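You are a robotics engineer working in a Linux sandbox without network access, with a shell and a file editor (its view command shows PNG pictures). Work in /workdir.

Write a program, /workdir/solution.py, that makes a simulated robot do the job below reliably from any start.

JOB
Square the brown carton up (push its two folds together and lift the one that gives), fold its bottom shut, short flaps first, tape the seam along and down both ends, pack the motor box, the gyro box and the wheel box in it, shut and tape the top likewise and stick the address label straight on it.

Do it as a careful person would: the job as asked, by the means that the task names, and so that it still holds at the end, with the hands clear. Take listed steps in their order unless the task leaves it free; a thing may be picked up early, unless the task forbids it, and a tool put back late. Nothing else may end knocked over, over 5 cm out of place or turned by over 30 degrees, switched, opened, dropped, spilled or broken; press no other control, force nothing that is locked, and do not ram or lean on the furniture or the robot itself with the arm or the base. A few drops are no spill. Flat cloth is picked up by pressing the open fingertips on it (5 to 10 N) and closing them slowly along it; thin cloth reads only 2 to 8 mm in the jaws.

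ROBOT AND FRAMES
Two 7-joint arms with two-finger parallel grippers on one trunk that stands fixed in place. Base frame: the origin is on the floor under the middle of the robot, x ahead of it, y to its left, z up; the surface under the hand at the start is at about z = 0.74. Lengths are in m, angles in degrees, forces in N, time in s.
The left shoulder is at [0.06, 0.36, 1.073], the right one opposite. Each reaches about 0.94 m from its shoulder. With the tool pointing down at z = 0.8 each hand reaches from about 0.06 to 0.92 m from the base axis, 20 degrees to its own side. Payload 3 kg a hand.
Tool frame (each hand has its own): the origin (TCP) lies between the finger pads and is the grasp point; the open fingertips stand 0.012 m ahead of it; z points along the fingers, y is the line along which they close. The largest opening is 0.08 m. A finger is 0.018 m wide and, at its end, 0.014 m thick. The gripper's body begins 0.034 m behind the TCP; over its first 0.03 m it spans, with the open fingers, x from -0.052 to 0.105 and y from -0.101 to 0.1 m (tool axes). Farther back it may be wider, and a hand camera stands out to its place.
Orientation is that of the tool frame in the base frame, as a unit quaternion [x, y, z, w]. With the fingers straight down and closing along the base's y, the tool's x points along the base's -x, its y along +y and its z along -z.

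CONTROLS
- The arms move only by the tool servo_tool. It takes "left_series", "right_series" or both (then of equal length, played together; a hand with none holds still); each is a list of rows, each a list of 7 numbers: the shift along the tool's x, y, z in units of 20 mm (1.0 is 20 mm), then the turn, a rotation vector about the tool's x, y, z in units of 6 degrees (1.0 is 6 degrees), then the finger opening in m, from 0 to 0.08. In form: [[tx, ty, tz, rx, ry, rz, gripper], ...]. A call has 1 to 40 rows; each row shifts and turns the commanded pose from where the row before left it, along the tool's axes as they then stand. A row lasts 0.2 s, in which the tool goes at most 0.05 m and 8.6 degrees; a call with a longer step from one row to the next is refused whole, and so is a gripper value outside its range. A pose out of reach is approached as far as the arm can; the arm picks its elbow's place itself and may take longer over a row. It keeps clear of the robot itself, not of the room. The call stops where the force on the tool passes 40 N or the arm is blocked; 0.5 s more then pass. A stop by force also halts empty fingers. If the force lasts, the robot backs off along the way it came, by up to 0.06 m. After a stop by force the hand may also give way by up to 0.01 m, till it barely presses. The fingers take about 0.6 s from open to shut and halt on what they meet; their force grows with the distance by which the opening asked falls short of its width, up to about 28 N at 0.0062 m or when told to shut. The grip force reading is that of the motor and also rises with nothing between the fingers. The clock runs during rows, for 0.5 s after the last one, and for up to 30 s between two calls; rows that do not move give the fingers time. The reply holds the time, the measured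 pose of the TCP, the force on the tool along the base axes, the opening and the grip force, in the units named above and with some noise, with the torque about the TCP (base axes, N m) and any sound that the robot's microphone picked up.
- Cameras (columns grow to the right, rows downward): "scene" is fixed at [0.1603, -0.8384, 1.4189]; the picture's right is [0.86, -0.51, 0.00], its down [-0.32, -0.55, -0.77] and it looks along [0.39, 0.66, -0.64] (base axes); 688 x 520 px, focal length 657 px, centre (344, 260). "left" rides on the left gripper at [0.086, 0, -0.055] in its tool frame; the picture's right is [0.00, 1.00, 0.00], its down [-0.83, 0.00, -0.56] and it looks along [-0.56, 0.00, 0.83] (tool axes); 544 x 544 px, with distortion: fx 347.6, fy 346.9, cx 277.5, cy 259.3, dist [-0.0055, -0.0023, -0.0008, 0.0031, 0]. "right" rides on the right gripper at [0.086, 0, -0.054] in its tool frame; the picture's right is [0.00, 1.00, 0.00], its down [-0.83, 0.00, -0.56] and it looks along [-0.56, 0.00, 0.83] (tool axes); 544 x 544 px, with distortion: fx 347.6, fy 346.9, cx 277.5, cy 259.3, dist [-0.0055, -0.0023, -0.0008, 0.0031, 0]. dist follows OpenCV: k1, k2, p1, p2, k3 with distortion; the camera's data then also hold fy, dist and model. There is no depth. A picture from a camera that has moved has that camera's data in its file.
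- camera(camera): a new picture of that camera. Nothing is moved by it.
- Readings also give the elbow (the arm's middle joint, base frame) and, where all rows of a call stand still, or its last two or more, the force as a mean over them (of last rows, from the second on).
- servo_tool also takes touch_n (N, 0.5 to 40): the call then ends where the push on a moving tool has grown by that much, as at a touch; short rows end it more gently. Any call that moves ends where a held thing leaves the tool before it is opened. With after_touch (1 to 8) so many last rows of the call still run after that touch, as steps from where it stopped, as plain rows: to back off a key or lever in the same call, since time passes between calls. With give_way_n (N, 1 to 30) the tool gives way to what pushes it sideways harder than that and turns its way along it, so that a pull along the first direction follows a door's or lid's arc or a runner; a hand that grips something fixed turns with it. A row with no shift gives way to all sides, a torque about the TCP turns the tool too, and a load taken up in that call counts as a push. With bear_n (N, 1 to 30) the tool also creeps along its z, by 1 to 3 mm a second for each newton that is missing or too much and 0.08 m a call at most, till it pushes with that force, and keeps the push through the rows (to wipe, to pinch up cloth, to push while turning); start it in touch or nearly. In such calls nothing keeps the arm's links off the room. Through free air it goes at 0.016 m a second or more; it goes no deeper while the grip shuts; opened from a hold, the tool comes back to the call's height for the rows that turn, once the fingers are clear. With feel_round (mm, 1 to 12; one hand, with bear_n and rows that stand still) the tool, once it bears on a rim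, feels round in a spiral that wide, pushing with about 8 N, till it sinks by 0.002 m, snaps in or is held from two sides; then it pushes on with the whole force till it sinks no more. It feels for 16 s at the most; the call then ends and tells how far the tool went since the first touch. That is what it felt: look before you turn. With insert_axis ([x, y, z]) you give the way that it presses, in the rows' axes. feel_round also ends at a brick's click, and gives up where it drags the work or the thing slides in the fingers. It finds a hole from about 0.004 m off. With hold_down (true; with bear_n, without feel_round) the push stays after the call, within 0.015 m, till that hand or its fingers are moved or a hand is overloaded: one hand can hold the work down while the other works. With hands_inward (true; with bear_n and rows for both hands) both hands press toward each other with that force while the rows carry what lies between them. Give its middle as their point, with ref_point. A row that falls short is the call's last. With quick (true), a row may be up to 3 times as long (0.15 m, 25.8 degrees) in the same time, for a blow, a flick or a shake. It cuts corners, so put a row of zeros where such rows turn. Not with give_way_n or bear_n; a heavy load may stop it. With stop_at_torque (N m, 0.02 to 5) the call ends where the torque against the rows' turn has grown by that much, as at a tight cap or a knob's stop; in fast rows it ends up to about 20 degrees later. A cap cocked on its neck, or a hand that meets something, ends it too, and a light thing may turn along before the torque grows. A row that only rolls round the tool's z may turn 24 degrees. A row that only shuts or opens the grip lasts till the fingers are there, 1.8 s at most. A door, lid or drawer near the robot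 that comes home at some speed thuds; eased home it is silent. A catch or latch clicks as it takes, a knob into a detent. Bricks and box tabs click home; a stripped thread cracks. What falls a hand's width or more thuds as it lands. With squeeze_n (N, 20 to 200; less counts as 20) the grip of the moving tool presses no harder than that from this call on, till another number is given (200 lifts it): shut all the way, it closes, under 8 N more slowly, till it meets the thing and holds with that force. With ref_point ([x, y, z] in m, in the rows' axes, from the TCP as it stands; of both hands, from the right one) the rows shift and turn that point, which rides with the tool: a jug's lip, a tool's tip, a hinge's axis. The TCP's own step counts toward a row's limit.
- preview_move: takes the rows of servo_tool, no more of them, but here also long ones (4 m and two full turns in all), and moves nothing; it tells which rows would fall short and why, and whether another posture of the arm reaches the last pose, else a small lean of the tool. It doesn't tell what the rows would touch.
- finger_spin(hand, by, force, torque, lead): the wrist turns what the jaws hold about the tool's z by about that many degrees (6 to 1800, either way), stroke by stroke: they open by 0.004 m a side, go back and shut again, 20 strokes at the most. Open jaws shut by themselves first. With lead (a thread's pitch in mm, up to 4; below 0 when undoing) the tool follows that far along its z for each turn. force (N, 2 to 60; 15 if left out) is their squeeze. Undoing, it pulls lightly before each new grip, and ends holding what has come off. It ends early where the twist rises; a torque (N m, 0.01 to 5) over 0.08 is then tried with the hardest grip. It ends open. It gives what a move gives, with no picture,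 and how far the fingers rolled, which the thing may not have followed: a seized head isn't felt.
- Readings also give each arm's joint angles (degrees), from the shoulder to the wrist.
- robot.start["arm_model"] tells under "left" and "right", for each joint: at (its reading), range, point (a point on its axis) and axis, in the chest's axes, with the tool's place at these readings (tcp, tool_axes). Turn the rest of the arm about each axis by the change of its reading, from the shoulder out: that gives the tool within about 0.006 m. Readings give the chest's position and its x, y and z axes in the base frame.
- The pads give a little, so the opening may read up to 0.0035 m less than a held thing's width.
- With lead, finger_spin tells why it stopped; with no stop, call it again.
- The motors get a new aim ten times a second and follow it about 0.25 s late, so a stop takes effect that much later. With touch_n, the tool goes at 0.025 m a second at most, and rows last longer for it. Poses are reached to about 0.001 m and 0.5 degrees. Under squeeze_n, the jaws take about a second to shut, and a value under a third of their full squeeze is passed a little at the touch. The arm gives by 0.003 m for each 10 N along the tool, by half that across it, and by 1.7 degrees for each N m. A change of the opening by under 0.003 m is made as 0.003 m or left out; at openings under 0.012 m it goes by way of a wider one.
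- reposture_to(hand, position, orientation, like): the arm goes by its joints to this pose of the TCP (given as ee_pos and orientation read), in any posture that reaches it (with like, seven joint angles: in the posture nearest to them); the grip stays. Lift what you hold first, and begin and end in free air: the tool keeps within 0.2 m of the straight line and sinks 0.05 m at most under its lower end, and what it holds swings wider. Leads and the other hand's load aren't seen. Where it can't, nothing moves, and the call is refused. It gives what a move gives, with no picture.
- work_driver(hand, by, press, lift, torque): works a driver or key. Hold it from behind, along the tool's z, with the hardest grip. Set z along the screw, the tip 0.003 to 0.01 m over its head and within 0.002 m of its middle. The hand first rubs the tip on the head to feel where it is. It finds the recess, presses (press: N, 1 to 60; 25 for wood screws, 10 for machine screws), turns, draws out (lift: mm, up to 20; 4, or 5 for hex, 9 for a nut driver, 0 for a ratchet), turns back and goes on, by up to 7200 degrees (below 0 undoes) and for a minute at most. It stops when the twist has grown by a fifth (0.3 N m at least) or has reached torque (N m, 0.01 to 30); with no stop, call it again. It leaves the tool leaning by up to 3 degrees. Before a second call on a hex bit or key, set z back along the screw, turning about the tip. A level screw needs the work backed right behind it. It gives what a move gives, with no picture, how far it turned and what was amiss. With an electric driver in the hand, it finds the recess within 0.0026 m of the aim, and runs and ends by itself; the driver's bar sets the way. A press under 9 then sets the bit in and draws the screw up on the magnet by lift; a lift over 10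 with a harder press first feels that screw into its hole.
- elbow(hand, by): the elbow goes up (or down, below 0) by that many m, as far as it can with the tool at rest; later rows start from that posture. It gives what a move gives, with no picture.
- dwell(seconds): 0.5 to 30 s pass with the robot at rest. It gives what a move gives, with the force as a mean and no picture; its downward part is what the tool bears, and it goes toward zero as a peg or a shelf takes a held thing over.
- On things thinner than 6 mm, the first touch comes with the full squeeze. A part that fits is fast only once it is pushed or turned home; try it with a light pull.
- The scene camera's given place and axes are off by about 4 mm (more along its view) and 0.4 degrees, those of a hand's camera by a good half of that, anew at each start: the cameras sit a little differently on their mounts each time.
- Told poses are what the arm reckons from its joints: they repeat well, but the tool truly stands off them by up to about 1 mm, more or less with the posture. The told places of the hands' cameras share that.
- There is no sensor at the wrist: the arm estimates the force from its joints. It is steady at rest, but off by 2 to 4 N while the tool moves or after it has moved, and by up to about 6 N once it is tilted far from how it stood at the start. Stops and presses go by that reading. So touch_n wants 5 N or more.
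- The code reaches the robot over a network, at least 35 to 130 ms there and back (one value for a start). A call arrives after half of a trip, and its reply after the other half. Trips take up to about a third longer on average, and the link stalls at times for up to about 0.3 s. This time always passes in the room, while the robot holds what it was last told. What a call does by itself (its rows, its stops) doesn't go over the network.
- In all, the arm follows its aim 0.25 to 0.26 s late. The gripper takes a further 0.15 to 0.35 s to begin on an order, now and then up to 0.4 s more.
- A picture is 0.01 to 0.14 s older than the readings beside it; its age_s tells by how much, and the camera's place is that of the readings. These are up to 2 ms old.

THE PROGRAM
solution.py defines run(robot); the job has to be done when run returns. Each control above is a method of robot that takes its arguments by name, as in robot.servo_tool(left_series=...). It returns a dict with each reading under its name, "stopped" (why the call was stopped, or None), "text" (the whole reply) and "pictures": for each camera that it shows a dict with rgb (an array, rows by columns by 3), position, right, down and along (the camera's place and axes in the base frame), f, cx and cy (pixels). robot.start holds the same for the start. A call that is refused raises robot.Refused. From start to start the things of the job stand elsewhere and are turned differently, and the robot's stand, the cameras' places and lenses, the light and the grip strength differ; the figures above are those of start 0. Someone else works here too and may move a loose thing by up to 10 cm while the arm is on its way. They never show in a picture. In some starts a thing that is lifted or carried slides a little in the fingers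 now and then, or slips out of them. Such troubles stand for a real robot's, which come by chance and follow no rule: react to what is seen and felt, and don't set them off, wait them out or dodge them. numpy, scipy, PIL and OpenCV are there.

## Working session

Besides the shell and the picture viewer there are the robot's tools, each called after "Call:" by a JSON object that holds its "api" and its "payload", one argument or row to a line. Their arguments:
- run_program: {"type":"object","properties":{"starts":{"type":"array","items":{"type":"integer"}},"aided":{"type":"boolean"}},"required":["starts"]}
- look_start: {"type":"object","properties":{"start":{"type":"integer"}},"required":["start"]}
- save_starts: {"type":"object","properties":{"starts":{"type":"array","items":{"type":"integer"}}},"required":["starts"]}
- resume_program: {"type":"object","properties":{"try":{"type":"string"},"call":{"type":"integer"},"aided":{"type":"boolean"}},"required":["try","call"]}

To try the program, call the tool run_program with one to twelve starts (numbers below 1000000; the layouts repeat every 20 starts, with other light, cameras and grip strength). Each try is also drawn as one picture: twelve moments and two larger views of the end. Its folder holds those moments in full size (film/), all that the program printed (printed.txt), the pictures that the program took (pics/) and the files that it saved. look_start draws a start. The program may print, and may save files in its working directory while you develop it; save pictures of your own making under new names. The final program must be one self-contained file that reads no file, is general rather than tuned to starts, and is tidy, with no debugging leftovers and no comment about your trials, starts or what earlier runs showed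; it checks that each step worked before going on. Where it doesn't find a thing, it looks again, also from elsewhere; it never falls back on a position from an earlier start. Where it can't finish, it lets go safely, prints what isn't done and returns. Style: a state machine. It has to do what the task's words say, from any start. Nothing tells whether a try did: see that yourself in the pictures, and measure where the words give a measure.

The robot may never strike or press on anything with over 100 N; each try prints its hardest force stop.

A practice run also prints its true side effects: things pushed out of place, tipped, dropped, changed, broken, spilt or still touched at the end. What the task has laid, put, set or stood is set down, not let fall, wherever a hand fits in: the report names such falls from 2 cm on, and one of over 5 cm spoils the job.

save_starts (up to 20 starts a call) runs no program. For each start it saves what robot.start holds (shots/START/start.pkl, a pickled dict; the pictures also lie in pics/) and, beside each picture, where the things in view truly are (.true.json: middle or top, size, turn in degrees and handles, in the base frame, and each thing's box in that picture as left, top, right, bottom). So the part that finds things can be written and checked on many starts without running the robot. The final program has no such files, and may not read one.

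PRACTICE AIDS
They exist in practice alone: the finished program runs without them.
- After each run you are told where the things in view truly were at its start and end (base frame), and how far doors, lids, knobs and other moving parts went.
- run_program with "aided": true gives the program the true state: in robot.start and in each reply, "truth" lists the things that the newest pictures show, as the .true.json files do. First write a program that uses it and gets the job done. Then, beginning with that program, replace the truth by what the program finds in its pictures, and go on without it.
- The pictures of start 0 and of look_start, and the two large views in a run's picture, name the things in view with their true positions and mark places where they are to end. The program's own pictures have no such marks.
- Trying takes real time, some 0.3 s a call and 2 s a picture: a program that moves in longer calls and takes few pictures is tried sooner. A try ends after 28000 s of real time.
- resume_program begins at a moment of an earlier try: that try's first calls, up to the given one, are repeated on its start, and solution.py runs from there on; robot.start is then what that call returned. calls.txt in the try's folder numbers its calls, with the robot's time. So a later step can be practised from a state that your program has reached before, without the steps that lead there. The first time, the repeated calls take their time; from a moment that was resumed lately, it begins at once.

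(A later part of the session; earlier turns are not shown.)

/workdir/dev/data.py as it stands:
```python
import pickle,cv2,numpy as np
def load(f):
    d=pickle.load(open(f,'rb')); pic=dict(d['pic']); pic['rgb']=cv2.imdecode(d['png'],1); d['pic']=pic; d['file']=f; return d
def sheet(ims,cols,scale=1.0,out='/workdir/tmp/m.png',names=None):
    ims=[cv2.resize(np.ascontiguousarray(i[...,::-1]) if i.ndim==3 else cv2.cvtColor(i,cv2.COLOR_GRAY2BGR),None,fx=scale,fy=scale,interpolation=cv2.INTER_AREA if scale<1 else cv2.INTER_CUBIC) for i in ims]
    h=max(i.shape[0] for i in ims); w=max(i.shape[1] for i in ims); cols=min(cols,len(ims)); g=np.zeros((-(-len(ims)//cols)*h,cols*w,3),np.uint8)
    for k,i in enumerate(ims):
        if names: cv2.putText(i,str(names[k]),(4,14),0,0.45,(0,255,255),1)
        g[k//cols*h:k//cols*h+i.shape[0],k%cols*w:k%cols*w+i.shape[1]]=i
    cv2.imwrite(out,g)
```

```bash
cd /workdir; cat src/f_job.py
```

```text
# ---------------------------------------------------------------- the job

class Roller:
    """Leads the tape gun's roller over the carton and learns from its touch where it truly is."""

    def __init__(self, arms, carton, station):
        self.arms, self.carton, self.station = arms, carton, station
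        self.shift = 0.0  # of the carton along its seam
        self.slid = 0.0  # how much farther the gun sticks out of the hand than it should

    def go(self, *stations):
        """Through those stations of (x, z, lean); after a stop it goes on from where it is, once."""
        way = [self.carton @ pose.shifted(self.shift * X) @ GUN_GRIP.shifted(-self.slid * X)
               for pose in gun_way(self.station, *stations)]
        self.station = stations[-1]
        try:
            self.arms.move({RIGHT: way + way[-1:]})
        except Lost:
            raise
        except Trouble:
            reached = min(range(len(way)), key=lambda i: np.linalg.norm(way[i].p - self.arms.aim[RIGHT].p))
            self.arms.move({RIGHT: way[reached:] + way[-1:]}, step=0.004)

    def give(self):
        """How far the roller stays behind its aim, in the carton's axes."""
        roller = GUN_GRIP.inverse()(ROLLER)
        return (self.arms.pose(RIGHT)(roller) - self.arms.aim[RIGHT](roller)) @ self.carton.R

    def bear(self, normal):
        """Presses the roller on the face with that normal, neither too lightly nor too hard, and rolls on meanwhile."""
        for _ in range(6):
            excess = self.give() @ normal - (0.0048 if normal[2] else 0.0065)
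            if abs(excess) < 0.0013:
                return
            excess = np.clip(excess, -0.0055, 0.012)
            self.shift += normal[0] * excess / 0.9
            self.slid += normal[2] * excess / cos(self.station[2])
            self.go(self.station + 0.0015 * vec(-normal[2], normal[0], 0))
        raise Trouble("the roller did not find the carton")

    def climb(self, goal):
        """Leads the roller over the far edge to that x: upward while it is held back, else onward."""
        for _ in range(14):
            if self.give()[0] > 0.003:
                self.slid += 0.003
                self.go(self.station)
            elif self.station[0] > goal:
                self.go(self.station - 0.004 * X)
            else:
                return
        raise Trouble("the roller did not get over the edge")

    def cut(self):
        """Tips the gun forward till its blade is heard to part the tape."""
        x, z, lean = self.station
        self.arms.heard = ""
        for by in range(8, 29, 4):
            self.go((x, z - 0.0004 * (by + 2), lean + by))
            if "snap" in self.arms.heard:
                return
        raise Trouble("the tape was not cut")

    def leave(self):
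        """Takes the gun off the carton, up and to the right."""
        x, z, lean = self.station
        clear = x + math.copysign(0.028, x) * (z < LID)
        self.go((clear, z, lean), (clear, LID + 0.05, 0.6 * lean), (np.clip(x, -LENGTH, LENGTH), LID + 0.08, 0))
        self.arms.shift([RIGHT], vec(-x, -0.15, 0))


STEPS = ("square the carton up", "fold the bottom shut", "tape the bottom", *(f"pack the {name}" for name in BOXES),
         "fold the top shut", "tape the top", "stick the label on")
PACKING = {"motor box": (-1, -0.002), "gyro box": (-1, 0.021), "wheel box": (1, -0.002)}  # the end and the hand's height
MOST_TROUBLES = 4  # in one state at one stage of the job


class Job:
    """The state machine. A state looks, checks the step before it, does its own and returns the next state.

    After trouble the job goes on with self.fallback, which is the same state unless that has named another.
    """

    def __init__(self, robot):
        self.robot = robot
        self.arms = Arms(robot)
        self.mount_errors = dict.fromkeys(HANDS, ORIGIN)
        self.whites = dict.fromkeys(HANDS)
        self.room = self.flat = self.tube = self.carton = self.flaps = self.bench = self.fallback = None
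        self.end = "bottom"
        self.done = set()
        self.visits, self.troubles = Counter(), Counter()
        self.visit = 0

    def run(self):
        state = self.survey
        while state:
            state = self.step(state)
        self.let_go()
        undone = [step for step in STEPS if step not in self.done]
        print("Not done: " + ", ".join(undone) + "." if undone else "The job is done.")

    def step(self, state):
        stage = state.__name__, self.end, sum(step.startswith("pack") for step in self.done)
        self.visits[stage] += 1
        self.visit, self.fallback = self.visits[stage], state
        try:
            return state()
        except Trouble as trouble:
            print(f"{state.__name__}: {trouble}")
            self.troubles[stage] += 1
            return self.fallback if self.troubles[stage] < MOST_TROUBLES else None

    def let_go(self):
        """Sets down what a hand still holds and takes the hands away."""
        arms = self.arms
        with suppress(Trouble):
            for hand in filter(arms.holds, HANDS):
                arms.shift([hand], (TABLE + 0.012 - arms.aim[hand].p[2]) * Z, touch_n=6)
                arms.grip(hand, min(arms.gap(hand) + 0.02, 0.08))
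        with suppress(Trouble):
            arms.park()

    # -- looking

    def picture(self, hand):
        picture = self.robot.camera(camera=hand)["pictures"][hand]
        view = View(picture, self.arms.pose(hand), self.arms.gap(hand), self.whites[hand])
        self.whites[hand] = view.white
        return view.correct(self.mount_errors[hand])

    def look(self, viewpoints):
        self.arms.travel({hand: within_reach(hand, pose) for hand, pose in viewpoints.items()}, opening=0.08)
        return [self.picture(hand) for hand in viewpoints]

    def seek(self, viewpoints, finder):
        """What the finder sees from the first of a few viewpoints that shows it."""
        for attempt in range(2):
            with suppress(Unseen):
                return finder(self.look(viewpoints(attempt)))
        return finder(self.look(viewpoints(2)))

    def see(self, hand, shape, last_seen):
        return self.seek(lambda attempt: {hand: above(last_seen(shape.mark), attempt)},
                         lambda views: find_near(views, shape, last_seen))

    def see_flat(self):
        self.flat = self.seek(lambda attempt: {RIGHT: above(self.flat.p + 0.03 * X, attempt)}, find_flat)
        return self.flat

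    def see_tube(self):
        guess = self.tube
        self.tube, shear = self.seek(lambda attempt: around(guess, attempt), lambda views: find_tube(views, guess))
        expect(abs(shear) < 12, "the carton is not square")
        return self.tube

    def see_carton(self):
        for _ in range(2):
            guess = self.carton
            self.carton, self.flaps = self.seek(lambda attempt: around(guess, attempt),
                                                lambda views: find_carton(views, guess, self.flaps))
            if apart(guess, self.carton) < 0.04:
                break
        return self.carton

    def check(self, condition, trouble, fallback):
        if not condition:
            self.fallback = fallback
            raise Trouble(trouble)

    # -- moving

    def work(self, frame, beats, **options):
        return self.arms.move(at(frame, beats), **options)

    def reach(self, frame, beat, **options):
        self.arms.travel({hand: frame @ pose for hand, pose in beat.items()}, **options)

    def carry(self, frames, beat, **options):
        """Moves a frame through those poses while the hands keep their places in it."""
        self.arms.move({hand: [frame @ pose for frame in frames] for hand, pose in beat.items()}, **options)

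    def check_clamp(self):
        expect(self.arms.squeeze() > 0.002, "the carton is not between the hands", Lost)

    def slide(self, hand, way, touch):
        """From just above, presses the fingertips on a thing and draws it along; touch is the hand's pose in its frame."""
        self.carry([way[0].shifted(0.003 * Z)], {hand: touch}, step=0.012)
        self.carry([way[0].shifted(-0.005 * Z)], {hand: touch}, step=0.003)
        self.carry([frame.shifted(-0.005 * Z) for frame in between(way)], {hand: touch})
        self.arms.shift([hand], 0.04 * Z, step=0.015)

    def shift_box(self, name, way, touch, opening):
        self.arms.travel({LEFT: (way[0] @ touch).shifted(0.05 * Z)}, opening=opening)
        find_again([self.picture(LEFT)], box_shape(name), self.room.boxes[name])
        self.slide(LEFT, way, touch)
        self.room.boxes[name] = self.see(LEFT, box_shape(name), way[-1])

    # -- states: making ready

    def survey(self):
        aside = (0, 0.05, -0.05)[(self.visit - 1) % 3]
        views = []
        for x, elevation in ((0.45, 84), (0.66, 78)):
            views += self.look({hand: viewpoint(vec(x, y + aside, TABLE), 180, elevation, 0.5)
                                for hand, y in ((LEFT, 0.06), (RIGHT, -0.34))})
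        for hand, own in zip(HANDS, (views[0::2], views[1::2])):
            error = find_mount_error(own)
            self.mount_errors[hand] = self.mount_errors[hand] + error
            for view in own:
                view.correct(error)
        front, left = find_table(views)
        self.flat = find_flat(views)
        self.room = Room(front, left, find_leaflet(views, front), find(views, GUN, WORK_X, (-0.7, -0.2)),
                         find(views, FEEDER, WORK_X, (-0.25, 0.35)),
                         {name: find(views, box_shape(name), WORK_X, (-0.3, 0.35)) for name in BOXES})
        self.arms.park()
        return self.make_room

    def make_room(self):
        self.fallback = self.survey
        shift = self.visit <= 6 and self.room.box_in_the_way(self.flat)
        if not shift:
            self.arms.park([LEFT])
            return self.place_flat
        self.shift_box(*shift)
        return self.make_room

    def place_flat(self):
        self.fallback = self.survey
        flat = self.see_flat()
        way = [level(flat), *self.room.place_to_square(flat).way]
        if apart(flat, way[-1]) < 0.004 and flat.angle_to(way[-1]) < 2 or self.visit > 6:
            return self.square_up
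        touch = Pose(vec(0, 0, TABLE + 0.023), turned(Z, -way[0].blend(way[-1], 0.5).yaw) @ DOWN)
        self.arms.travel({RIGHT: (way[0] @ touch).shifted(0.05 * Z)}, opening=0.08)
        self.picture(RIGHT)
        last = way[-1].p - way[-2].p
        beyond = place(*(way[-1].p + last * 0.003 / max(np.linalg.norm(last), 0.003)),
                       way[-1].yaw + np.clip(wrap(way[-1].yaw - way[0].yaw), -3, 3))
        self.slide(RIGHT, way + [beyond], touch)
        self.flat = way[-1].shifted(TABLE * Z)
        return self.place_flat

    # -- states: squaring the carton and standing it up

    def square_up(self):
        arms, flat = self.arms, self.flat
        self.fallback = self.survey
        self.reach(flat.shifted(0.05 * Z), at_both_folds(), opening=0.04)
        self.picture(LEFT); self.picture(RIGHT)
        self.work(flat.shifted(0.008 * Z), [at_both_folds()], step=0.02)
        self.work(flat, [at_both_folds()], step=0.003)
        self.work(flat, [{LEFT: backstop(-0.007)}], step=0.0015, touch_n=6)
        floor = (flat.inverse() @ arms.aim[LEFT]).p[2] - backstop().p[2] + 0.0003
        self.work(flat, [{LEFT: backstop(floor), RIGHT: at_fold(0.138, 0.0082)}], step=0.004)
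        self.tube, self.fallback = flat @ TUBE_ON_FLAT, self.place_tube
        for stretch in ((2, 48, 2), (48, 58, 1), (58, 68, 1), (68, 98, 2)):
            beats = [{LEFT: backstop(floor + rise), RIGHT: at_fold(x, z)} for x, z, rise in map(opening_arc, span(*stretch))]
            try:
                self.work(flat, beats)
            except Trouble:
                self.work(flat, beats, step=0.002)
        away = (-0.02 * X, -0.03 * X + 0.08 * Z, -0.08 * X + 0.22 * Z)
        self.work(flat, [{LEFT: beats[-1][LEFT].shifted(by)} for by in away])
        self.work(flat, [{RIGHT: at_fold(*opening_arc(angle)[:2])} for angle in span(98, 130, 2)])
        arms.dwell(10)
        self.work(flat, [{RIGHT: at_fold(*opening_arc(angle)[:2])} for angle in span(130, 90, 5)])
        arms.shift([RIGHT], flat.R @ vec(0.02, 0, 0.05), step=0.01)
        return self.place_tube

    def place_tube(self):
        self.fallback = self.turn_to_bench if self.carton else self.survey
        tube = self.see_tube()
        self.done.add("square the carton up")
        self.fallback = self.place_tube
        goal = self.room.place_to_tip(tube).way[0].shifted(ON_SIDE * Z)
        if apart(tube, goal) < 0.004 and tube.angle_to(goal) < 2 or self.visit > 2:
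            return self.stand_up
        self.arms.park()
        self.reach(tube, tube_hold(0.025, 0.06), opening=HOLD_OPENING)
        with self.arms.undone_on_trouble():
            self.work(tube, [tube_hold(0.015)], step=0.02)
            self.work(tube, [tube_hold(-0.004)], step=0.004)
            self.check_clamp()
            self.carry(between([tube, tube.shifted(0.09 * Z), goal.shifted(0.09 * Z)]), tube_hold(-0.004))
            self.check_clamp()
            self.work(goal, [tube_hold(-0.004, 0.012)], step=0.012)
            self.work(goal, [tube_hold(-0.004)], step=0.004)
        self.tube = goal
        self.work(goal, [tube_hold(0.015)], step=0.006)
        self.work(goal, [tube_hold(0.025, 0.06)])
        return self.place_tube

    def stand_up(self):
        tube, goal = self.tube, self.room.place_to_stand().way[0].shifted(ON_FLAPS * Z)
        lifted, stood = tube.shifted(0.12 * Z), goal @ twist(X, -90)
        self.carton, self.flaps, self.fallback = goal @ twist(Z, 180), dict.fromkeys(FLAPS, 0), self.place_tube
        self.arms.park()
        self.reach(tube.shifted(0.1 * Z), tube_clamp(0.03), opening=CLAMP_OPENING)
        with self.arms.undone_on_trouble():
            self.work(tube, [tube_clamp(0.018)], step=0.025)
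            self.work(tube, [tube_clamp(-0.004)], step=0.004)
            self.work(lifted, [tube_clamp(-0.004)], step=0.012)
            self.check_clamp()
            self.carry([lifted.blend(goal.shifted(0.08 * Z), share) @ twist(X, -90 * share) for share in span(0, 1, 1 / 18)],
                       tube_clamp(-0.004))
            self.check_clamp()
            self.work(stood.shifted(0.015 * Z), [tube_clamp(-0.004)], step=0.015)
            self.work(stood, [tube_clamp(-0.004)], step=0.005)
        self.fallback = self.turn_to_bench
        self.work(stood, [tube_clamp(0.018)], step=0.006)
        self.work(stood.shifted(0.15 * Z), [tube_clamp(0.05)])
        self.arms.park()
        return self.turn_to_bench

    def turn_to_bench(self):
        arms, carton = self.arms, self.see_carton()
        bench = self.bench = self.bench or self.room.bench("bottom").way[0].shifted(ON_FLAPS * Z)
        if apart(carton, bench) < 0.012 and carton.angle_to(bench) < 5 or self.visit > 4:
            return self.fold_short_flaps
        arms.travel({LEFT: PARK[LEFT], RIGHT: carton @ flap_pinch(0.06)}, opening=0.04)
        with arms.undone_on_trouble():
            self.work(carton, [{RIGHT: flap_pinch()}], step=0.02)
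            arms.grip(RIGHT, 0)
            self.carry([carton, *between([carton, bench])], {RIGHT: flap_pinch(0.012)})
            self.work(bench, [{RIGHT: flap_pinch()}], step=0.004)
        self.carton = bench
        arms.grip(RIGHT, 0.025)
        self.work(bench, [{RIGHT: flap_pinch(0.07)}])
        return self.turn_to_bench

    # -- states: shutting an end

    def folded(self, *flaps):
        return all(self.flaps[flap] > 25 for flap in flaps)

    def fold_short_flaps(self):
        arms = self.arms
        carton = self.see_carton() if self.end == "top" or self.visit > 1 else self.carton
        way = [(0.03, 0.042), (0.03, -0.007)]
        if self.end == "bottom":
            way += [(0.026, -0.022), (0.02, -0.03), (0.014, -0.034)]
        arms.park()
        arms.reposture(RIGHT, within_reach(RIGHT, carton @ on_short_flaps(-0.018, 0.19)[RIGHT]), ELBOW_OUT)
        self.reach(carton, on_short_flaps(-0.018, 0.1), opening=SHORT_OPENING)
        with arms.undone_on_trouble():
            self.work(carton, [on_short_flaps(-0.016, 0.042)], step=0.02)
            self.work(carton, [on_short_flaps(*stop) for stop in way], step=0.005)
        arms.dwell(6)
        self.work(carton, [on_short_flaps(*stop) for stop in way[::-1]], step=0.008)
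        self.work(carton, [on_short_flaps(0.03, 0.055), on_short_flaps(-0.01, 0.1)])
        arms.travel({LEFT: PARK[LEFT]})
        self.flaps.update(far=60, near=60)
        return self.fold_long_flaps

    def fold_long_flaps(self):
        arms, carton = self.arms, self.see_carton()
        self.check(self.folded("far", "near"), "a short flap stayed up", self.fold_short_flaps)
        first = min(self.flaps["left"], self.flaps["right"], 0) - 14
        arms.park()
        if self.end == "bottom":
            self.reach(carton, on_long_flaps(first, 0.07), opening=0.06)
            self.work(carton, [on_long_flaps(first)], step=0.02)
            self.work(carton, [on_long_flaps(angle) for angle in span(first, 55, 5)])
        else:
            self.reach(carton, {LEFT: on_both_short_flaps(0.09), RIGHT: on_long_flaps(first, 0.08)[RIGHT].shifted(-0.01 * Y)}, opening=0.08)
            self.work(carton, [{LEFT: on_both_short_flaps(-0.004), RIGHT: on_long_flaps(first)[RIGHT]}], step=0.008)
            self.work(carton, [{RIGHT: on_long_flaps(angle)[RIGHT]} for angle in span(first, 55, 5)])
            way = [on_both_short_flaps(0.09).shifted(0.02 * Y), on_long_flaps(first - 6, 0.08)[LEFT].shifted(0.01 * Y), on_long_flaps(first - 6)[LEFT]]
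            self.work(carton, [{LEFT: pose} for pose in way], step=0.015)
            self.work(carton, [{LEFT: on_long_flaps(angle)[LEFT]} for angle in span(first - 6, 55, 5)])
        self.flaps.update(left=50, right=50)
        self.work(carton, [on_long_flaps(angle) for angle in span(55, 92, 5)])
        arms.dwell(4)
        self.work(carton, [on_long_flaps(angle) for angle in span(92, 30, 10)] + [on_long_flaps(25, 0.08)])
        return self.take_gun

    # -- states: taping an end

    def take_gun(self):
        arms, room, carton = self.arms, self.room, self.see_carton()
        self.check(self.folded(*FLAPS), "a long flap stayed up", self.fold_long_flaps)
        self.done.add(f"fold the {self.end} shut")
        arms.park()
        room.gun = self.see(RIGHT, GUN, room.gun)
        arms.travel({LEFT: carton @ across_seam(0.08), RIGHT: (room.gun @ GUN_GRIP).shifted(0.07 * Z)}, opening=0.06)
        room.gun = find_again([self.picture(RIGHT)], GUN, room.gun)
        with arms.undone_on_trouble():
            arms.move({LEFT: [carton @ across_seam(-0.012)], RIGHT: [room.gun @ GUN_GRIP]}, step=0.006)
            arms.grip(RIGHT, 0)
            expect(0.017 < arms.gap(RIGHT) < 0.027, "the tape gun was missed")
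            arms.shift([RIGHT], 0.05 * Z, step=0.02)
        return self.tape

    def tape(self):
        arms, carton = self.arms, self.carton
        self.fallback = self.put_gun_back
        self.picture(RIGHT)
        start = (LENGTH + BOARD + 0.03, LID + 0.06, 10)
        arms.travel({RIGHT: (carton @ gun_at(0.08, LID + 0.07, 0) @ GUN_GRIP).shifted(-0.18 * carton.R[:, 1])}, height=1.1)
        arms.move({RIGHT: [carton @ gun_at(*start) @ GUN_GRIP]}, step=0.03)
        self.picture(RIGHT)
        roller = Roller(arms, carton, start)
        try:
            self.roll_tape_on(roller)
        finally:
            roller.leave()
        return self.put_gun_back

    def roll_tape_on(self, roller):
        """Up the far end, along the seam and down the near end, while the left hand holds the carton."""
        carton, end, top = self.carton, LENGTH + BOARD, LID
        roller.go((end + 0.025, top - TAIL - 0.006, FAR_LEAN), (end + 0.005, top - TAIL, FAR_LEAN))
        roller.bear(X)
        roller.go((end + 0.005, top - 0.003, FAR_LEAN), (end + 0.005, top + 0.013, FAR_LEAN))
        roller.climb(end - 0.009)
        roller.go((end - 0.013, top + 0.0065, FAR_LEAN))
        roller.bear(Z)
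        roller.go((end - 0.075, top + 0.0065, FAR_LEAN))
        self.work(carton, [{LEFT: across_seam(0.05)}], step=0.015)
        way = [across_seam(0.05).shifted(0.1 * Y), beside_seam(0.04).shifted(0.04 * Y), beside_seam(0.01)]
        self.work(carton, [{LEFT: pose} for pose in way], opening=0.08)
        self.work(carton, [{LEFT: beside_seam(-0.009)}], step=0.005)
        roller.go((-0.03, top + 0.007, -10), (-end + 0.025, top + 0.0055, -38), (-end + 0.012, top + 0.0055, -46))
        roller.bear(Z)
        roller.go((-end + 0.002, top + 0.0055, -50), (-end - 0.007, top + 0.009, -55), (-end - 0.013, top + 0.002, -55),
                  (-end - 0.011, top - 0.006, -55), (-end - 0.006, top - 0.012, -55))
        roller.bear(-X)
        roller.go((-end - 0.006, top - TAIL + 0.004, -55))
        roller.cut()

    def put_gun_back(self):
        arms, hand = self.arms, self.room.gun @ GUN_GRIP
        if arms.holds(RIGHT):
            arms.travel({RIGHT: hand.shifted(0.06 * Z)}, height=1.1)
            self.picture(RIGHT)
            arms.move({RIGHT: [hand]}, step=0.008)
            arms.grip(RIGHT, 0.05)
            arms.shift([RIGHT], 0.08 * Z)
        arms.park()
        self.flaps = dict.fromkeys(FLAPS, 90)
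        return self.check_tape

    def check_tape(self):
        carton = self.see_carton()
        taped = any(is_taped(self.look(facing_ends(carton, attempt)), carton) for attempt in range(3))
        self.check(taped and min(self.flaps.values()) > 70, "the tape does not hold the seam from end to end", self.take_gun)
        self.done.add(f"tape the {self.end}")
        return self.turn_over if self.end == "bottom" else self.take_label

    # -- states: packing

    def turn_over(self):
        arms = self.arms
        carton = self.see_carton() if self.visit > 1 else self.carton
        upright, goal = carton @ twist(Y, 180), self.room.bench("top").way[0].shifted(ON_BOTTOM * Z)
        lifted, high = carton.shifted(0.1 * Z), place(0.53, -0.17, 0.985, 10)
        arms.park()
        arms.reposture(LEFT, upright.shifted(0.17 * Z) @ side_clamp(-25, 0.05)[LEFT], WRIST_ACROSS)
        self.reach(upright.shifted(0.07 * Z), side_clamp(-30, 0.04), opening=0.06, height=0)
        with arms.undone_on_trouble():
            self.work(upright, [side_clamp(-45, 0.02)], step=0.02)
            self.work(upright, [side_clamp(-45, -0.006)], step=0.004)
            self.carry([pose @ twist(Y, 180) for pose in (lifted, high)], side_clamp(-45, -0.006), step=0.015)
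            self.check_clamp()
            self.work(high @ twist(Y, 180), [side_clamp(lean, -0.006) for lean in span(-45, -1, 5)])
            self.carry([high @ twist(Y, angle) for angle in span(-180, 0, 6)], side_clamp(-1, -0.006))
            self.work(high, [side_clamp(lean, -0.006) for lean in span(0, 30, 5)])
            self.check_clamp()
            self.carry([goal.shifted(rise * Z) for rise in (0.13, 0.02)], side_clamp(30, -0.006), step=0.015)
            self.work(goal, [side_clamp(30, -0.006)], step=0.004)
        self.carton, self.flaps, self.end, self.fallback = goal, dict.fromkeys(FLAPS, 0), "top", self.splay
        self.work(goal, [side_clamp(30, 0.02)], step=0.006)
        self.work(goal.shifted(0.16 * Z), [side_clamp(30, 0.06)])
        arms.park()
        return self.splay

    def splay(self):
        """Bends the long top flaps outward, so that a hand fits between them."""
        arms, carton = self.arms, self.see_carton()
        arms.park()
        self.reach(carton, in_long_flaps(16, 0.05), opening=0.06)
        with arms.undone_on_trouble():
            self.work(carton, [in_long_flaps(16)], step=0.01)
            self.work(carton, [in_long_flaps(angle) for angle in span(16, -85, 6)])
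        arms.dwell(5)
        self.flaps.update(left=-47, right=-47)
        self.work(carton, [in_long_flaps(angle) for angle in span(-85, -15, 10)] + [in_long_flaps(-15, 0.07)])
        return self.pack

    def pack(self):
        arms, room, carton = self.arms, self.room, self.see_carton()
        self.check(max(self.flaps["left"], self.flaps["right"]) < -25, "a long flap did not stay open", self.splay)
        name = next(iter(room.boxes))
        size, shape, (end, height) = BOXES[name], box_shape(name), PACKING[name]
        arms.park()
        room.boxes[name] = self.see(LEFT, shape, room.boxes[name])
        arms.travel({LEFT: room.grasp(name, carton)[0].shifted(0.06 * Z)}, opening=size[1] + GRASP_SLACK)
        room.boxes[name] = find_again([self.picture(LEFT)], shape, room.boxes[name])
        hand, _ = room.grasp(name, carton)
        held = hand.inverse() @ room.boxes[name]
        with arms.undone_on_trouble():
            arms.move({LEFT: [hand.shifted(0.03 * Z), hand]}, step=0.012)
            arms.grip(LEFT, 0)
            expect(abs(arms.gap(LEFT) - size[1] + 0.002) < 0.005, f"the {name} was missed")
            arms.travel({LEFT: carton @ in_carton(end, 0.17)}, height=1.0)
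            seen = find_in_hand(self.picture(LEFT), name, held)
            print('   in hand', np.round(1e3*(seen.p-held.p),1), round(seen.angle_to(held),1))
            self.work(carton, [{LEFT: in_carton(end, 0.06)}], step=0.02)
            self.work(carton, [{LEFT: in_carton(end, height)}], step=0.005)
            print('   give', np.round(1e3*(arms.pose(LEFT).p-arms.aim[LEFT].p),1), arms.reading['left_ft_force'])
        arms.grip(LEFT, size[1] + 0.006)
        self.work(carton, [{LEFT: in_carton(end, 0.16)}], step=0.02)
        self.picture(LEFT)
        del room.boxes[name]
        self.done.add(f"pack the {name}")
        return self.pack if room.boxes else self.fold_short_flaps

    # -- states: the label

    def take_label(self):
        arms = self.arms
        arms.park()
        self.room.feeder = self.see(LEFT, FEEDER, self.room.feeder)
        label = self.room.feeder @ LABEL_ON_FEEDER
        arms.travel({LEFT: label @ on_label(-0.075, 0.05, 38)}, opening=0.06)
        self.picture(LEFT)
        self.work(label, [{LEFT: on_label(-0.065, 0.018, 38)}], step=0.015)
        self.work(label, [{LEFT: on_label(-0.031, 0.018, 38)}], step=0.006)
        arms.grip(LEFT, 0)
        self.work(label, [{LEFT: on_label(-0.028, 0.045, 38)}, {LEFT: on_label(-0.02, 0.09, 38)}], step=0.006)
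        self.picture(LEFT)
        return self.stick_label

    def stick_label(self):
        arms = self.arms
        spot = self.carton @ place(0, 0.032, LID)
        arms.travel({LEFT: spot @ on_label(-0.011, 0.09, 42)}, height=1.0)
        self.picture(LEFT)
        way = ((-0.011, 0.063, 42), (-0.021, 0.05, 45), (-0.028, 0.035, 49), (-0.0314, 0.021, 52))
        self.work(spot, [{LEFT: on_label(*stop)} for stop in way], step=0.004)
        arms.travel({RIGHT: spot @ label_press(0.06, 0.05, 35)}, opening=0.02, height=1.0)
        self.work(spot, [{RIGHT: label_press(0.03, 0.012, 35)}], step=0.01)
        self.work(spot, [{RIGHT: label_press(0.03, -0.004, 35)}], step=0.004)
        arms.grip(LEFT, 0.008)
        self.fallback = self.press_label
        self.work(spot, [{LEFT: on_label(-0.045, 0.024, 52)}, {LEFT: on_label(-0.07, 0.03, 52)}], step=0.004)
        self.work(spot, [{LEFT: on_label(-0.12, 0.09, 52)}], step=0.02)
        self.work(spot, [{RIGHT: label_press(0.03, 0.03, 35)}], step=0.01)
        arms.park([LEFT])
        return self.press_label

    def press_label(self):
        spot = self.carton @ place(0, 0.032, LID)
        self.work(spot, [{RIGHT: label_press(0.033, 0.03)}])
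        for x in (0.033, 0.011, -0.011, -0.033):
            self.work(spot, [{RIGHT: label_press(x, z)} for z in (0.012, -0.004, -0.004, 0.012)], step=0.006)
        self.arms.park()
        return self.check_label

    def check_label(self):
        self.see_carton()
        self.look({RIGHT: above(self.carton.p)})
        self.done.add("stick the label on")
        return None


def run(robot):
    Job(robot).run()
```

```bash
cd /workdir; sed -n 300,350p src/d_eyes.py; sed -n 1,8p src/e_room.py; cat dev/build.sh; cat dev/harness.py; cat dev/ctruth.py | head -80
```

```text
    def model(x, y, yaw, shear=0, **changed):
        parts = carton_shape(z - TABLE, shear, {**angles, **changed}.values())
        return [("card", 1, [place(x, y, z, yaw)(part) for part in parts])]

    def merit(flap, angle):
        return agreement(views, model(*values, **{flap: angle}))[0] - 2500 * min((angle - flaps[flap]) ** 2 / 1600, 1)

    starts = [guess.p, *spots(views, "card", z, 0.08, WORK_X, WORK_Y, 1)]
    guesses = [(*start[:2], guess.yaw + by, 0) for start in starts for by in range(-90, 90, 10)]
    values, _ = fit(views, model, guesses, (0.01, 0.01, 5, 3))
    for steps in (range(-160, 161, 10), range(-8, 9, 2)):
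        for flap, angle in angles.items():
            angles[flap] = max((angle + by for by in steps if -90 <= angle + by <= 90), key=lambda trial: merit(flap, trial))
        values, quality = fit(views, model, [values], (0.004, 0.004, 2, 3))
    if quality < 0.55:
        raise Unseen("carton")
    return place(*values[:2], z, values[2]), angles


def find_in_hand(view, name, held):
    """The pose of a box in the frame of the hand, in which it may have slid or tipped from held."""
    def pose(x, z, pitch):
        return Pose(held.p + vec(x, 0, z), turned(Y, pitch) @ held.R)

    body = corners(-BOXES[name] / 2, BOXES[name] / 2)
    guesses = [(x, z, pitch) for x in (-0.01, 0, 0.01) for z in (0, 0.005) for pitch in range(-30, 31, 10)]
    values, quality = fit([view], lambda *values: [(name, 1, [(view.hand @ pose(*values))(body)])], guesses, (0.004, 0.004, 5))
    expect(quality > 0.15, name, Unseen)
    return pose(*values)


def tape_shows(views, face, xs):
    """Whether, at each of those x, the middle of a face differs in colour from its two sides in one of the views."""
    strips = [np.linspace(y - 0.009, y + 0.009, 9) for y in (-0.046, 0, 0.046)]
    points = face(np.stack(np.meshgrid(xs, np.concatenate(strips), [0], indexing="ij"), -1)[:, :, 0])
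    contrasts = []
    for view in views:
        tones = np.array([view.sample(image, points) for image in (view.red, view.yellow / 2)])
        contrasts.append(np.hypot(*np.median(tones.reshape(2, -1, 3, 9), 3) @ vec(-0.5, 1, -0.5)))
    return (np.array(contrasts) > 0.022).any(0).all()


def is_taped(views, carton):
    """Whether tape runs along the lid and down both ends; the first view faces the far end, the other the near one."""
    ends = [carton @ Pose(outward * (LENGTH + BOARD) + LID * Z, axes(outward, -Z)) for outward in (X, -X)]
    return (tape_shows(views, carton.shifted(LID * Z), np.linspace(-0.085, 0.085, 9))
            and all(tape_shows([view], end, (0.014, 0.022, 0.03)) for view, end in zip(views, ends)))

# ---------------------------------------------------------------- where there is room

def frame_points(low, high, step=0.016):
    """Points along the edges of a box."""
    lines = [np.linspace(a, b, math.ceil((b - a) / step) + 1) for a, b in zip(low, high)]
    points = np.stack(np.meshgrid(*lines), -1).reshape(-1, 3)
    return points[(np.isclose(points, low) | np.isclose(points, high)).sum(1) >= 2]
#!/bin/bash
cd /workdir; echo "$@" > dev/stop
cat src/a_base.py src/b_arms.py src/c_moves.py src/d_eyes.py src/e_room.py src/f_job.py dev/harness.py dev/ctruth.py dev/truth.py dev/extra.py > solution.py; python3 -m py_compile solution.py

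# ================= dev harness
import pickle, glob, builtins, sys, os, traceback, time as _time
np.set_printoptions(suppress=True,linewidth=200,precision=4)
_log=open('log.txt','w')
def print(*a,**k): builtins.print(*a,file=_log,flush=True)
class Spy:
    def __init__(s,r): s.r=r; s.start=r.start; s.n=0; s.state=''; s.T={}
    def __getattr__(s,k):
        f=getattr(s.r,k)
        if not callable(f) or k in('preview_move','Refused'): return f
        def g(*a,**kw):
            s.n+=1; r=f(*a,**kw); s.reply=r
            if k=='camera':
                T={t['name'].replace('brown carton','C').strip():t for t in r.get('truth',[]) if 'centre' in t}
                pic=r['pictures'][kw['camera']]
                if getattr(s,'keep',True):
                    os.makedirs('data',exist_ok=True)
                    c=kw['camera']; A=s.job.arms; s.T.update(T); s.last=T
                    pickle.dump(dict(T=T,state=s.state,cam=c,hand=tuple(A.pose(c)) if c in HANDS else None,gap=A.gap(c) if c in HANDS else 0,err=s.job.mount_errors.get(c),white=s.job.whites.get(c),carton=tuple(s.job.carton or ()),pic={k:v for k,v in pic.items() if k!='rgb'},png=cv2.imencode('.png',pic['rgb'])[1]),open('data/%03d_%s_%s.pkl'%(s.n,s.state,kw['camera']),'wb'))
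            else:
                extra=[l for l in r['text'].split('\n') if ('out of reach' in l or 'itself' in l)]
                if r['stopped'] and 'changed by' not in r['stopped']: print('   STOP',s.n,r['stopped'][:300])
                snd=[r[k] for k in r if 'heard' in k and r[k] and (VERB or str(r[k]).replace('rip','').strip(', '))]
                if snd and getattr(s,'sounds',True): print('   SOUND',s.n,snd)
                if extra: print('   NOTE',s.n,str(extra)[:300])
            return r
        return g
def tline(T):
    s=''
    for n,t in sorted(T.items()):
        if n.startswith('C ') and 'now' in t and abs(t['now'])>1.6 and n not in('C back wall',) and not(n=='C right wall' and 'C left wall' in T): s+=' %s=%g'%(''.join(w[0] for w in n.split()[1:]),t['now'])
    if 'C' in T: s+=' | C %s yaw %s tilt %s'%(T['C']['centre'],T['C']['yaw'],T['C']['tilt'])
    return s
def peek(job,*cams,tag=''):
    L=job.arms.reading; f=lambda v,n:' '.join('%.*f'%(n,x) for x in v); T={}
    job.robot.keep=False
    for c in (cams or ('left','right')):
        if c: T.update({t['name'].replace('brown carton','C').strip():t for t in job.robot.camera(camera=c).get('truth',[]) if 'centre' in t})
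    job.robot.keep=True
    print('  %d t=%.0f %s'%(job.robot.n,L['time_s'],tag),*['%s[%s] F[%s] g%.1f j4=%.0f|'%(h[0],f(L[h+'_ee_pos'],3),f(L[h+'_ft_force'],0),1000*L[h+'_finger_gap'],L[h+'_joint angles'][3]) for h in HANDS],*[L[k] for k in L if 'heard' in k],tline(T))
    return T
def joints(job):
    L=job.arms.reading
    for h in HANDS: print('     ',h[0],np.round(L[h+'_joint angles']).astype(int),'elbow',np.round(L[h+'_elbow'],2))
def plain(o):
    if isinstance(o,Pose): return ('__pose__',o.p,o.R)
    if isinstance(o,Counter): return o
    if isinstance(o,dict): return {k:plain(v) for k,v in o.items()}
    if type(o) in(list,tuple): return type(o)(plain(v) for v in o)
    if type(o).__name__ in('Room',): return ('__obj__',type(o).__name__,plain(o.__dict__))
    return o
def unplain(o):
    if type(o) is tuple and len(o)==3 and isinstance(o[0],str):
        if o[0]=='__pose__': return Pose(o[1],o[2])
        if o[0]=='__obj__': x=object.__new__(globals()[o[1]]); x.__dict__.update(unplain(o[2])); return x
    if isinstance(o,Counter): return o
    if isinstance(o,dict): return {k:unplain(v) for k,v in o.items()}
    if type(o) in(list,tuple): return type(o)(unplain(v) for v in o)
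    return o
def mark(job,name):
    L=job.arms.reading
    job.arms.dwell(0.5); L=job.arms.reading
    pickle.dump(dict(t=L['time_s'],p=np.r_[L['left_ee_pos'],L['right_ee_pos']],state=name,n=job.robot.n,
        job=plain({k:v for k,v in job.__dict__.items() if k not in('robot','arms') and not callable(v) or isinstance(v,Pose)}),arms=plain(dict(aim=job.arms.aim,opening=job.arms.opening))),open('ck_%03d_%s.pkl'%(job.robot.n,name),'wb'))
    print('==',name,'call',job.robot.n,'t=%.0f'%L['time_s']); job.robot.state=name
def resume(job):
    st=job.robot.start
    if st['time_s']==0: return None
    key=np.r_[st['left_ee_pos'],st['right_ee_pos']]
    for f in sorted(glob.glob('/workdir/runs/*/ck_*_*.pkl'),reverse=True):
        c=pickle.load(open(f,'rb'))
        if 'job' in c and abs(c['t']-st['time_s'])<0.35 and np.abs(c['p']-key).max()<0.0015:
            job.__dict__.update(unplain(c['job'])); job.arms.__dict__.update(unplain(c['arms'])); job.robot.n=c['n']; print('resumed',f); job.robot.state=c['state']
            return getattr(job,c['state'])
    raise RuntimeError('no checkpoint')
def middle(T):
    for a,b in(('C','C back wall'),('C left wall','C right wall')):
        if a in T and b in T: return (vec(*T[a]['centre'])+vec(*T[b]['centre']))/2
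def true_tube(T): return place(*middle(T)[:2],ON_SIDE,T['C']['yaw']),90-T['C left wall']['now']
def true_carton(T,guess):
    c=middle(T)
    yaw=T['C']['yaw'] if 'C' in T else heading(vec(*T['C left wall']['centre'])-vec(*T['C right wall']['centre']))
    P=place(*c[:2],guess.p[2],guess.yaw+wrap(yaw-guess.yaw,180)); flaps=dict(far=0,near=0,left=0,right=0)
    for n,t in T.items():
        if n.endswith('flap'):
            q=P.inverse()(t['centre'])
            if ('bottom' in n)==(guess.p[2]>0.82): flaps[('left' if q[1]>0 else 'right') if n.split()[1] in('front','back') else ('far' if q[0]>0 else 'near')]=t['now']
    return P,flaps
def perr(P,T,period=360):
    d=T.inverse()(P.p)*1e3; return '%5.1f %5.1f %5.1f'%(d[0],d[1],wrap(P.yaw-T.yaw,period))
```

```bash
cd /workdir; ls runs | tail -30; cat dev/show.py; cat dev/from.sh dev/tails.sh; cat dev/env.py; ls runs/066_start44; dev/from.sh 066_start44 tape | head -70
```

```text
055_start24
055_start29
056_start20
056_start21
056_start22
056_start23
056_start24
056_start29
057_start20
058_start20
058_start22
058_start24
058_start29
059_start20
059_start22
059_start29
060_start29
061_start29
062_start40
062_start41
062_start42
062_start43
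063_start41
064_start41
065_start40
065_start42
065_start43
065_start44
066_start44
067_start42
import sys,glob; sys.path.insert(0,'/workdir/dev')
from data import load,sheet
run,cols,scale=sys.argv[1],int(sys.argv[2]),float(sys.argv[3]); fs=[]
for a in sys.argv[4:]:
    r=run
    if ':' in a: r,a=a.split(':')
    fs+=sorted(glob.glob('/workdir/runs/%s*/data/%s*.pkl'%(r,('%03d_'%int(a)) if a.isdigit() else '*'+a)))
sheet([load(f)['pic']['rgb'] for f in fs],cols,scale,names=[f.split('/')[-3][-2:]+' '+f.split('/')[-1][:-4] for f in fs])
#!/bin/bash
# usage: from.sh run state [exclude]
for D in /workdir/runs/$1*; do echo "#### $(basename $D)"; sed -n "/== $2/,\$p" $D/log.txt | grep -Ev '^ +(File|\^|~|try|return|raise|self\.|state|arms\.)|^$|^FAIL' | grep -Ev "${3:-^zzz}" | sed 's/(the readings are.*//; s/approached as far as the arm can//;s/(1 is at the shoulder)//' | cut -c1-170; done
#!/bin/bash
# usage: tails.sh run n
for D in /workdir/runs/$1*; do echo "#### $(basename $D)"; grep -Ev '^ +(File|\^|~|try|return|raise|self.move|state)|^$|^FAIL' $D/log.txt | sed 's/(the readings are.*//' | tail -${2:-8} | cut -c1-190; done
import sys,glob,os; sys.path.insert(0,'/workdir/dev')
exec(''.join(open('/workdir/src/'+f).read() for f in ('a_base.py','b_arms.py','c_moves.py','d_eyes.py','e_room.py')))
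from data import load,sheet
from lay import truth
exec(open('/workdir/dev/scene.py').read())
np.set_printoptions(suppress=True,precision=3,linewidth=200)
def files(s,pat='survey'): return sorted(glob.glob('/workdir/runs/04[678]_start%d/data/*%s*.pkl'%(20+s,pat)))
def view(d):
    if isinstance(d,str): d=load(d)
    p=d['pic']; H=Pose(*d['hand']) if 'hand' in d else Pose(vec(*p['position']),np.column_stack([p[a] for a in('right','down','along')]))@CAMERA.inverse()
    v=View(p,H,d.get('gap',0.08),d.get('white')); v.rgb=p['rgb']; v.T=d['T']; v.cam=d['cam']; return v
def views(s,pat='survey'):
    E={h:find_mount_error([view(f) for f in files(s)+files(s,'near') if f.endswith(h+'.pkl')]) for h in HANDS}
    return [v.correct(E[v.cam]) for v in [view(f) for f in files(s,pat) if 'scene' not in f]]
exec(open('/workdir/dev/ctruth.py').read())
def overlay(v,parts):
    im=v.rgb.astype(np.uint8).copy()
    for p in parts: cv2.polylines(im,[cv2.convexHull(v.pixels(p).astype(np.int32))],True,(0,255,0),1)
    return im
def rviews(run,n):
    """views of the pictures with call numbers n"""
    out=[]
    for k in n:
        f,=glob.glob('/workdir/runs/%s/data/%03d_*.pkl'%(run,k)); d=load(f); v=view(d)
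        if d.get('err') is not None: v.correct(d['err'])
        v.carton=Pose(*d['carton']) if d.get('carton') else None; out.append(v)
    return out
import pickle
def unplain(o):
    if type(o) is tuple and len(o)==3 and isinstance(o[0],str):
        if o[0]=='__pose__': return Pose(o[1],o[2])
        if o[0]=='__obj__': x=object.__new__(globals()[o[1]]); x.__dict__.update(unplain(o[2])); return x
    if isinstance(o,dict): return {k:unplain(v) for k,v in o.items()}
    if type(o) in(list,tuple): return type(o)(unplain(v) for v in o)
    return o
def ck(run,n): return unplain(pickle.load(open(glob.glob('/workdir/runs/%s/ck_%03d_*.pkl'%(run,n))[0],'rb'))['job'])
calls.txt
ck_152_put_gun_back.pkl
ck_160_check_tape.pkl
data
film
film.png
log.txt
pics
printed.txt
solution.py
#### 066_start44
```

```bash
cd /workdir; cat dev/truth.py; cat runs/066_start44/log.txt | cut -c1-200 | head -60; cat runs/066_start44/calls.txt | tail -50 | cut -c1-220
```

```text
SPY=[None]; QUAL=[0]
_fit=fit
def fit(*a):
    r=_fit(*a); QUAL[0]=r[1]; return r
def _wrap(name,report):
    f=globals()[name]
    def g(*a,**k):
        try: r=f(*a,**k)
        except Trouble as e: print('   %d %s: %s q%.2f'%(SPY[0].n,name,e,QUAL[0])); raise
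        T={}
        for v in a[0]: T.update(getattr(v,'T',{}))
        print('   %d %s'%(SPY[0].n,report(r,T,*a)))
        return r
    globals()[name]=g
def _shape(P,T,views,shape,*a):
    n=shape.name; e=''
    try:
        if n=='carton': t=T['C']; Q=place(*t['centre'][:2],TABLE,t['yaw'])@place(0.069,0,0)
        elif n=='tape gun': t=T['red tape gun']; Q=place(*t['centre'][:2],GUN_HEIGHT,t['yaw'])@place(-0.0523,-0.0173,0)
        elif n=='label feeder': t=T['address label']; Q=place(*t['centre'][:2],0.815,t['yaw']+90)@place(0.038,0,0)
        else: t=T[n]; Q=place(*t['centre'],t['yaw'])
        e='err '+perr(P,Q,shape.period)
    except KeyError: pass
    q=agreement(views,[(c,w,[P(p) for p in ps]) for c,w,ps in shape.layers])
    return '%s at %.3f %.3f %.0f %s q%.2f'%(n,*P.p[:2],P.yaw,e,q[0]/max(q[1],1))
def _tube(r,T,*a):
    e=''
    try: Q,sh=true_tube(T); e='err %s (%.1f)'%(perr(r[0],Q),sh)
    except Exception: pass
    return 'tube at %.3f %.3f %.0f shear %.1f %s q%.2f'%(*r[0].p[:2],r[0].yaw,r[1],e,QUAL[0])
def _carton(r,T,*a):
    e=''; fs=lambda d:' '.join('%.0f'%x for x in d.values())
    try: Q,fl=true_carton(T,r[0]); e='(%s) err %s sh %s'%(fs(fl),perr(r[0],Q),T.get('C left wall',{}).get('now'))
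    except Exception: pass
    return 'carton at %.3f %.3f %.0f flaps %s %s q%.2f'%(*r[0].p[:2],r[0].yaw,fs(r[1]),e,QUAL[0])
_wrap('fit_shape',_shape); _wrap('find_tube',_tube); _wrap('find_carton',_carton); _wrap('is_taped',lambda r,*a:'taped %s'%r)
_picture=Job.picture
def picture(self,hand):
    v=_picture(self,hand); v.T=self.robot.last; return v
Job.picture=picture
_go=Roller.go
def go(self,*st):
    _go(self,*st); A=self.arms
    if VERB: print('   roller',A.robot.n,np.round(vec(*self.station)*[1e3,1e3,1]),'give',np.round(1e3*self.give(),1),'off %.1f %.1f'%(1e3*self.shift,1e3*self.slid),np.round(vec(*A.reading['right_ft_force'])@self.carton.R),A.gap(RIGHT))
Roller.go=go
_leave=Roller.leave
def leave(self): print('   roller shift %.1f slid %.1f gap %.1f'%(1e3*self.shift,1e3*self.slid,1e3*self.arms.gap(RIGHT))); _leave(self)
Roller.leave=leave
_cc=Job.check_clamp
def cc(self):
    if self.arms.squeeze()<0.005: print('   squeeze %.1f'%(1e3*self.arms.squeeze()))
    _cc(self)
Job.check_clamp=cc
VERB=True
def run(robot):
    job=Job(Spy(robot)); SPY[0]=job.robot; job.robot.job=job; state=resume(job); first=state is not None; state=state or job.survey
    stop=open('/workdir/dev/stop').read().split()
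    try:
        while state:
            if not first: mark(job,state.__name__)
            if state.__name__ in stop and not first: break
            first=False; n=sum(job.troubles.values())
            state=job.step(state)
            if sum(job.troubles.values())>n:
                peek(job,'scene','left','right'); joints(job)
                if 'trouble' in stop: break
        else: job.let_go()
    except Exception as e: print('FAIL',traceback.format_exc()[-700:])
    print('end',job.robot.n,job.arms.reading['time_s'],'not done:',[s for s in STEPS if s not in job.done])
resumed /workdir/runs/065_start44/ck_129_tape.pkl
   roller 134 [104.  -5.  15.] give [ 8.1 -2.1 -2.4] off 0.0 0.0 [ 8.  1. -3.] 0.022
   roller 135 [104.  -4.  15.] give [ 6.6 -2.2 -1.5] off 1.8 0.0 [ 6.  2. -4.] 0.022
   SOUND 136 ['rip']
   roller 136 [104.  60.  15.] give [-1.2 -0.4  0.3] off 1.8 0.0 [ 0.  1. -2.] 0.022
   roller 137 [100.  60.  15.] give [-1.2 -0.6  1.1] off 1.8 0.0 [ 1.  2. -2.] 0.022
   roller 138 [96. 60. 15.] give [-1.   0.2  1. ] off 1.8 0.0 [ 1.  1. -3.] 0.022
   roller 139 [92. 60. 15.] give [-1.4 -0.4  0.9] off 1.8 0.0 [-0.  1. -3.] 0.022
   roller 140 [88. 60. 15.] give [-1.3 -0.5  1. ] off 1.8 0.0 [ 0.  3. -3.] 0.022
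   SOUND 141 ['rip']
   roller 141 [86. 53. 15.] give [-2.7  0.1  4.1] off 1.8 0.0 [0. 2. 3.] 0.022
   SOUND 142 ['rip']
   roller 142 [24. 53. 15.] give [-4.2  0.3  4. ] off 1.8 0.0 [1. 1. 6.] 0.022
   SOUND 146 ['rip, rip, rip']
   roller 146 [-87.  52. -46.] give [ 3.  -1.1  5.1] off 1.8 0.0 [3. 3. 5.] 0.022
   roller 147 [-105.   34.  -55.] give [-7.7  1.2 -4. ] off 1.8 0.0 [-7.  3. -0.] 0.022
   roller 148 [-105.   -1.  -55.] give [-7.1  1.7 -4.1] off 1.8 0.0 [-6.  1. -2.] 0.022
   SOUND 149 ['snap']
   roller 149 [-105.   -5.  -47.] give [-7.1  0.5 -3.8] off 1.8 0.0 [-4.  2. -3.] 0.022
   roller shift 1.8 slid 0.0 gap 22.0
   roller 150 [-95. 126.   0.] give [-0.1  0.1  0.5] off 1.8 0.0 [ 0.  2. -4.] 0.022
== put_gun_back call 152 t=336
== check_tape call 160 t=353
   163 carton at 0.557 -0.170 2 flaps 90 90 90 90 (92 92 90 90) err   0.0  -1.3   0.6 sh 90.4 q0.96
   166 taped False
   169 taped False
   172 taped False
check_tape: the tape does not hold the seam from end to end
  175 t=363  l[0.649 -0.031 1.082] F[-0 0 0] g79.9 j4=69| r[0.434 -0.296 1.082] F[-1 1 1] g79.9 j4=159|  bbf=90.3 fbf=90.5 lbf=92.1 lw=90.4 rbf=92.4 | C [0.555, -0.1, 0.853] yaw -179.0 tilt 90
      l [  20   34   12   69   15   83 -107] elbow [0.28 0.26 1.29]
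      r [ -1 -40   6 159  25  47 -56] elbow [-0.08 -0.35  1.37]
end 175 363.4 not done: ['tape the bottom', 'pack the motor box', 'pack the gyro box', 'pack the wheel box', 'fold the top shut', 'tape the top', 'stick the label on']
126 282.0 s servo_tool
127 283.4 s servo_tool
128 284.7 s servo_tool
129 285.8 s dwell
130 285.8 s camera
131 291.4 s servo_tool
132 293.4 s servo_tool
133 293.4 s camera
134 298.2 s servo_tool
135 299.2 s servo_tool
136 301.9 s servo_tool
137 302.9 s servo_tool
138 303.8 s servo_tool
139 304.8 s servo_tool
140 305.8 s servo_tool
141 306.7 s servo_tool
142 309.3 s servo_tool
143 310.8 s servo_tool
144 313.6 s servo_tool
145 315.0 s servo_tool
146 320.2 s servo_tool
147 323.1 s servo_tool
148 325.1 s servo_tool
149 326.4 s servo_tool
150 333.1 s servo_tool
151 334.7 s servo_tool
152 335.8 s dwell
153 341.3 s servo_tool
154 341.4 s camera
155 343.5 s servo_tool
156 344.7 s servo_tool
157 345.6 s servo_tool
158 349.6 s servo_tool
159 351.8 s reposture_to
160 352.9 s dwell
161 357.6 s servo_tool
162 357.7 s camera
163 357.8 s camera
164 360.1 s servo_tool
165 360.2 s camera
166 360.3 s camera
167 361.6 s servo_tool
168 361.7 s camera
169 361.8 s camera
170 363.4 s servo_tool
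171 363.4 s camera
172 363.5 s camera
173 363.6 s camera
174 363.7 s camera
175 363.7 s camera
```

```bash
cd /workdir; python3 dev/show.py 066_start44 3 0.85 130 133 154 165 166 171; cat runs/067_start42/log.txt | cut -c1-200 | head -40; cat runs/066_start44/printed.txt | head
```

```text
resumed /workdir/runs/065_start42/ck_121_tape.pkl
   roller 126 [104.  -5.  15.] give [ 7.9 -1.6 -1.2] off 0.0 0.0 [ 5.  1. -5.] 0.0219
   roller 127 [104.  -4.  15.] give [ 6.6 -1.5 -0.6] off 1.6 0.0 [ 4.  2. -4.] 0.0219
   SOUND 128 ['rip']
   roller 128 [104.  60.  15.] give [ 0.5 -0.6  0.8] off 1.6 0.0 [ 0.  1. -5.] 0.0219
   roller 129 [100.  60.  15.] give [ 0.6 -0.9  0.7] off 1.6 0.0 [ 1.  1. -4.] 0.0219
   roller 130 [96. 60. 15.] give [ 0.3 -0.2  1.2] off 1.6 0.0 [ 0.  1. -5.] 0.0219
   roller 131 [92. 60. 15.] give [ 0.9 -0.5  0.9] off 1.6 0.0 [ 1.  1. -5.] 0.0219
   roller 132 [88. 60. 15.] give [ 1.3 -0.7  1. ] off 1.6 0.0 [-1.  0. -6.] 0.0219
   SOUND 133 ['rip']
   roller 133 [86. 53. 15.] give [-1.  -0.6  4.3] off 1.6 0.0 [2. 1. 4.] 0.0219
   SOUND 134 ['rip']
   roller 134 [24. 53. 15.] give [-2.4 -0.9  4.3] off 1.6 0.0 [2. 0. 3.] 0.0219
   SOUND 138 ['rip, rip, rip, rip']
   roller 138 [-87.  52. -46.] give [4.8 0.1 4.9] off 1.6 0.0 [2. 2. 5.] 0.0219
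   SOUND 139 ['rip']
   roller 139 [-105.   34.  -55.] give [-4.3  0.  -4.2] off 1.6 0.0 [-6.  2. -3.] 0.0221
   SOUND 140 ['rip']
   roller 140 [-105.   33.  -55.] give [-4.6  1.  -4.1] off 4.0 0.0 [-8.  2. -4.] 0.0222
   roller 141 [-105.   32.  -55.] give [-5.3  0.5 -4.7] off 6.2 0.0 [-7.  1. -3.] 0.0226
   SOUND 142 ['rip']
   roller 142 [-105.   -1.  -55.] give [-4.4  0.2 -4.6] off 6.2 0.0 [-6.  1. -2.] 0.0226
   SOUND 143 ['snap']
   roller 143 [-105.   -5.  -47.] give [-3.6 -0.3 -3.3] off 6.2 0.0 [-5.  1. -4.] 0.0226
   roller shift 6.2 slid 0.0 gap 22.6
   roller 144 [-95. 126.   0.] give [ 1.9 -0.8 -0.1] off 6.2 0.0 [-1. -0. -4.] 0.0219
== put_gun_back call 146 t=322
== check_tape call 154 t=338
   157 carton at 0.515 -0.100 18 flaps 90 90 90 90 (94 91 90 90) err  -1.0  -1.0   0.1 sh 87.1 q0.95
   160 taped True
== turn_over call 161 t=346
end 161 346.5 not done: ['pack the motor box', 'pack the gyro box', 'pack the wheel box', 'fold the top shut', 'tape the top', 'stick the label on']
```

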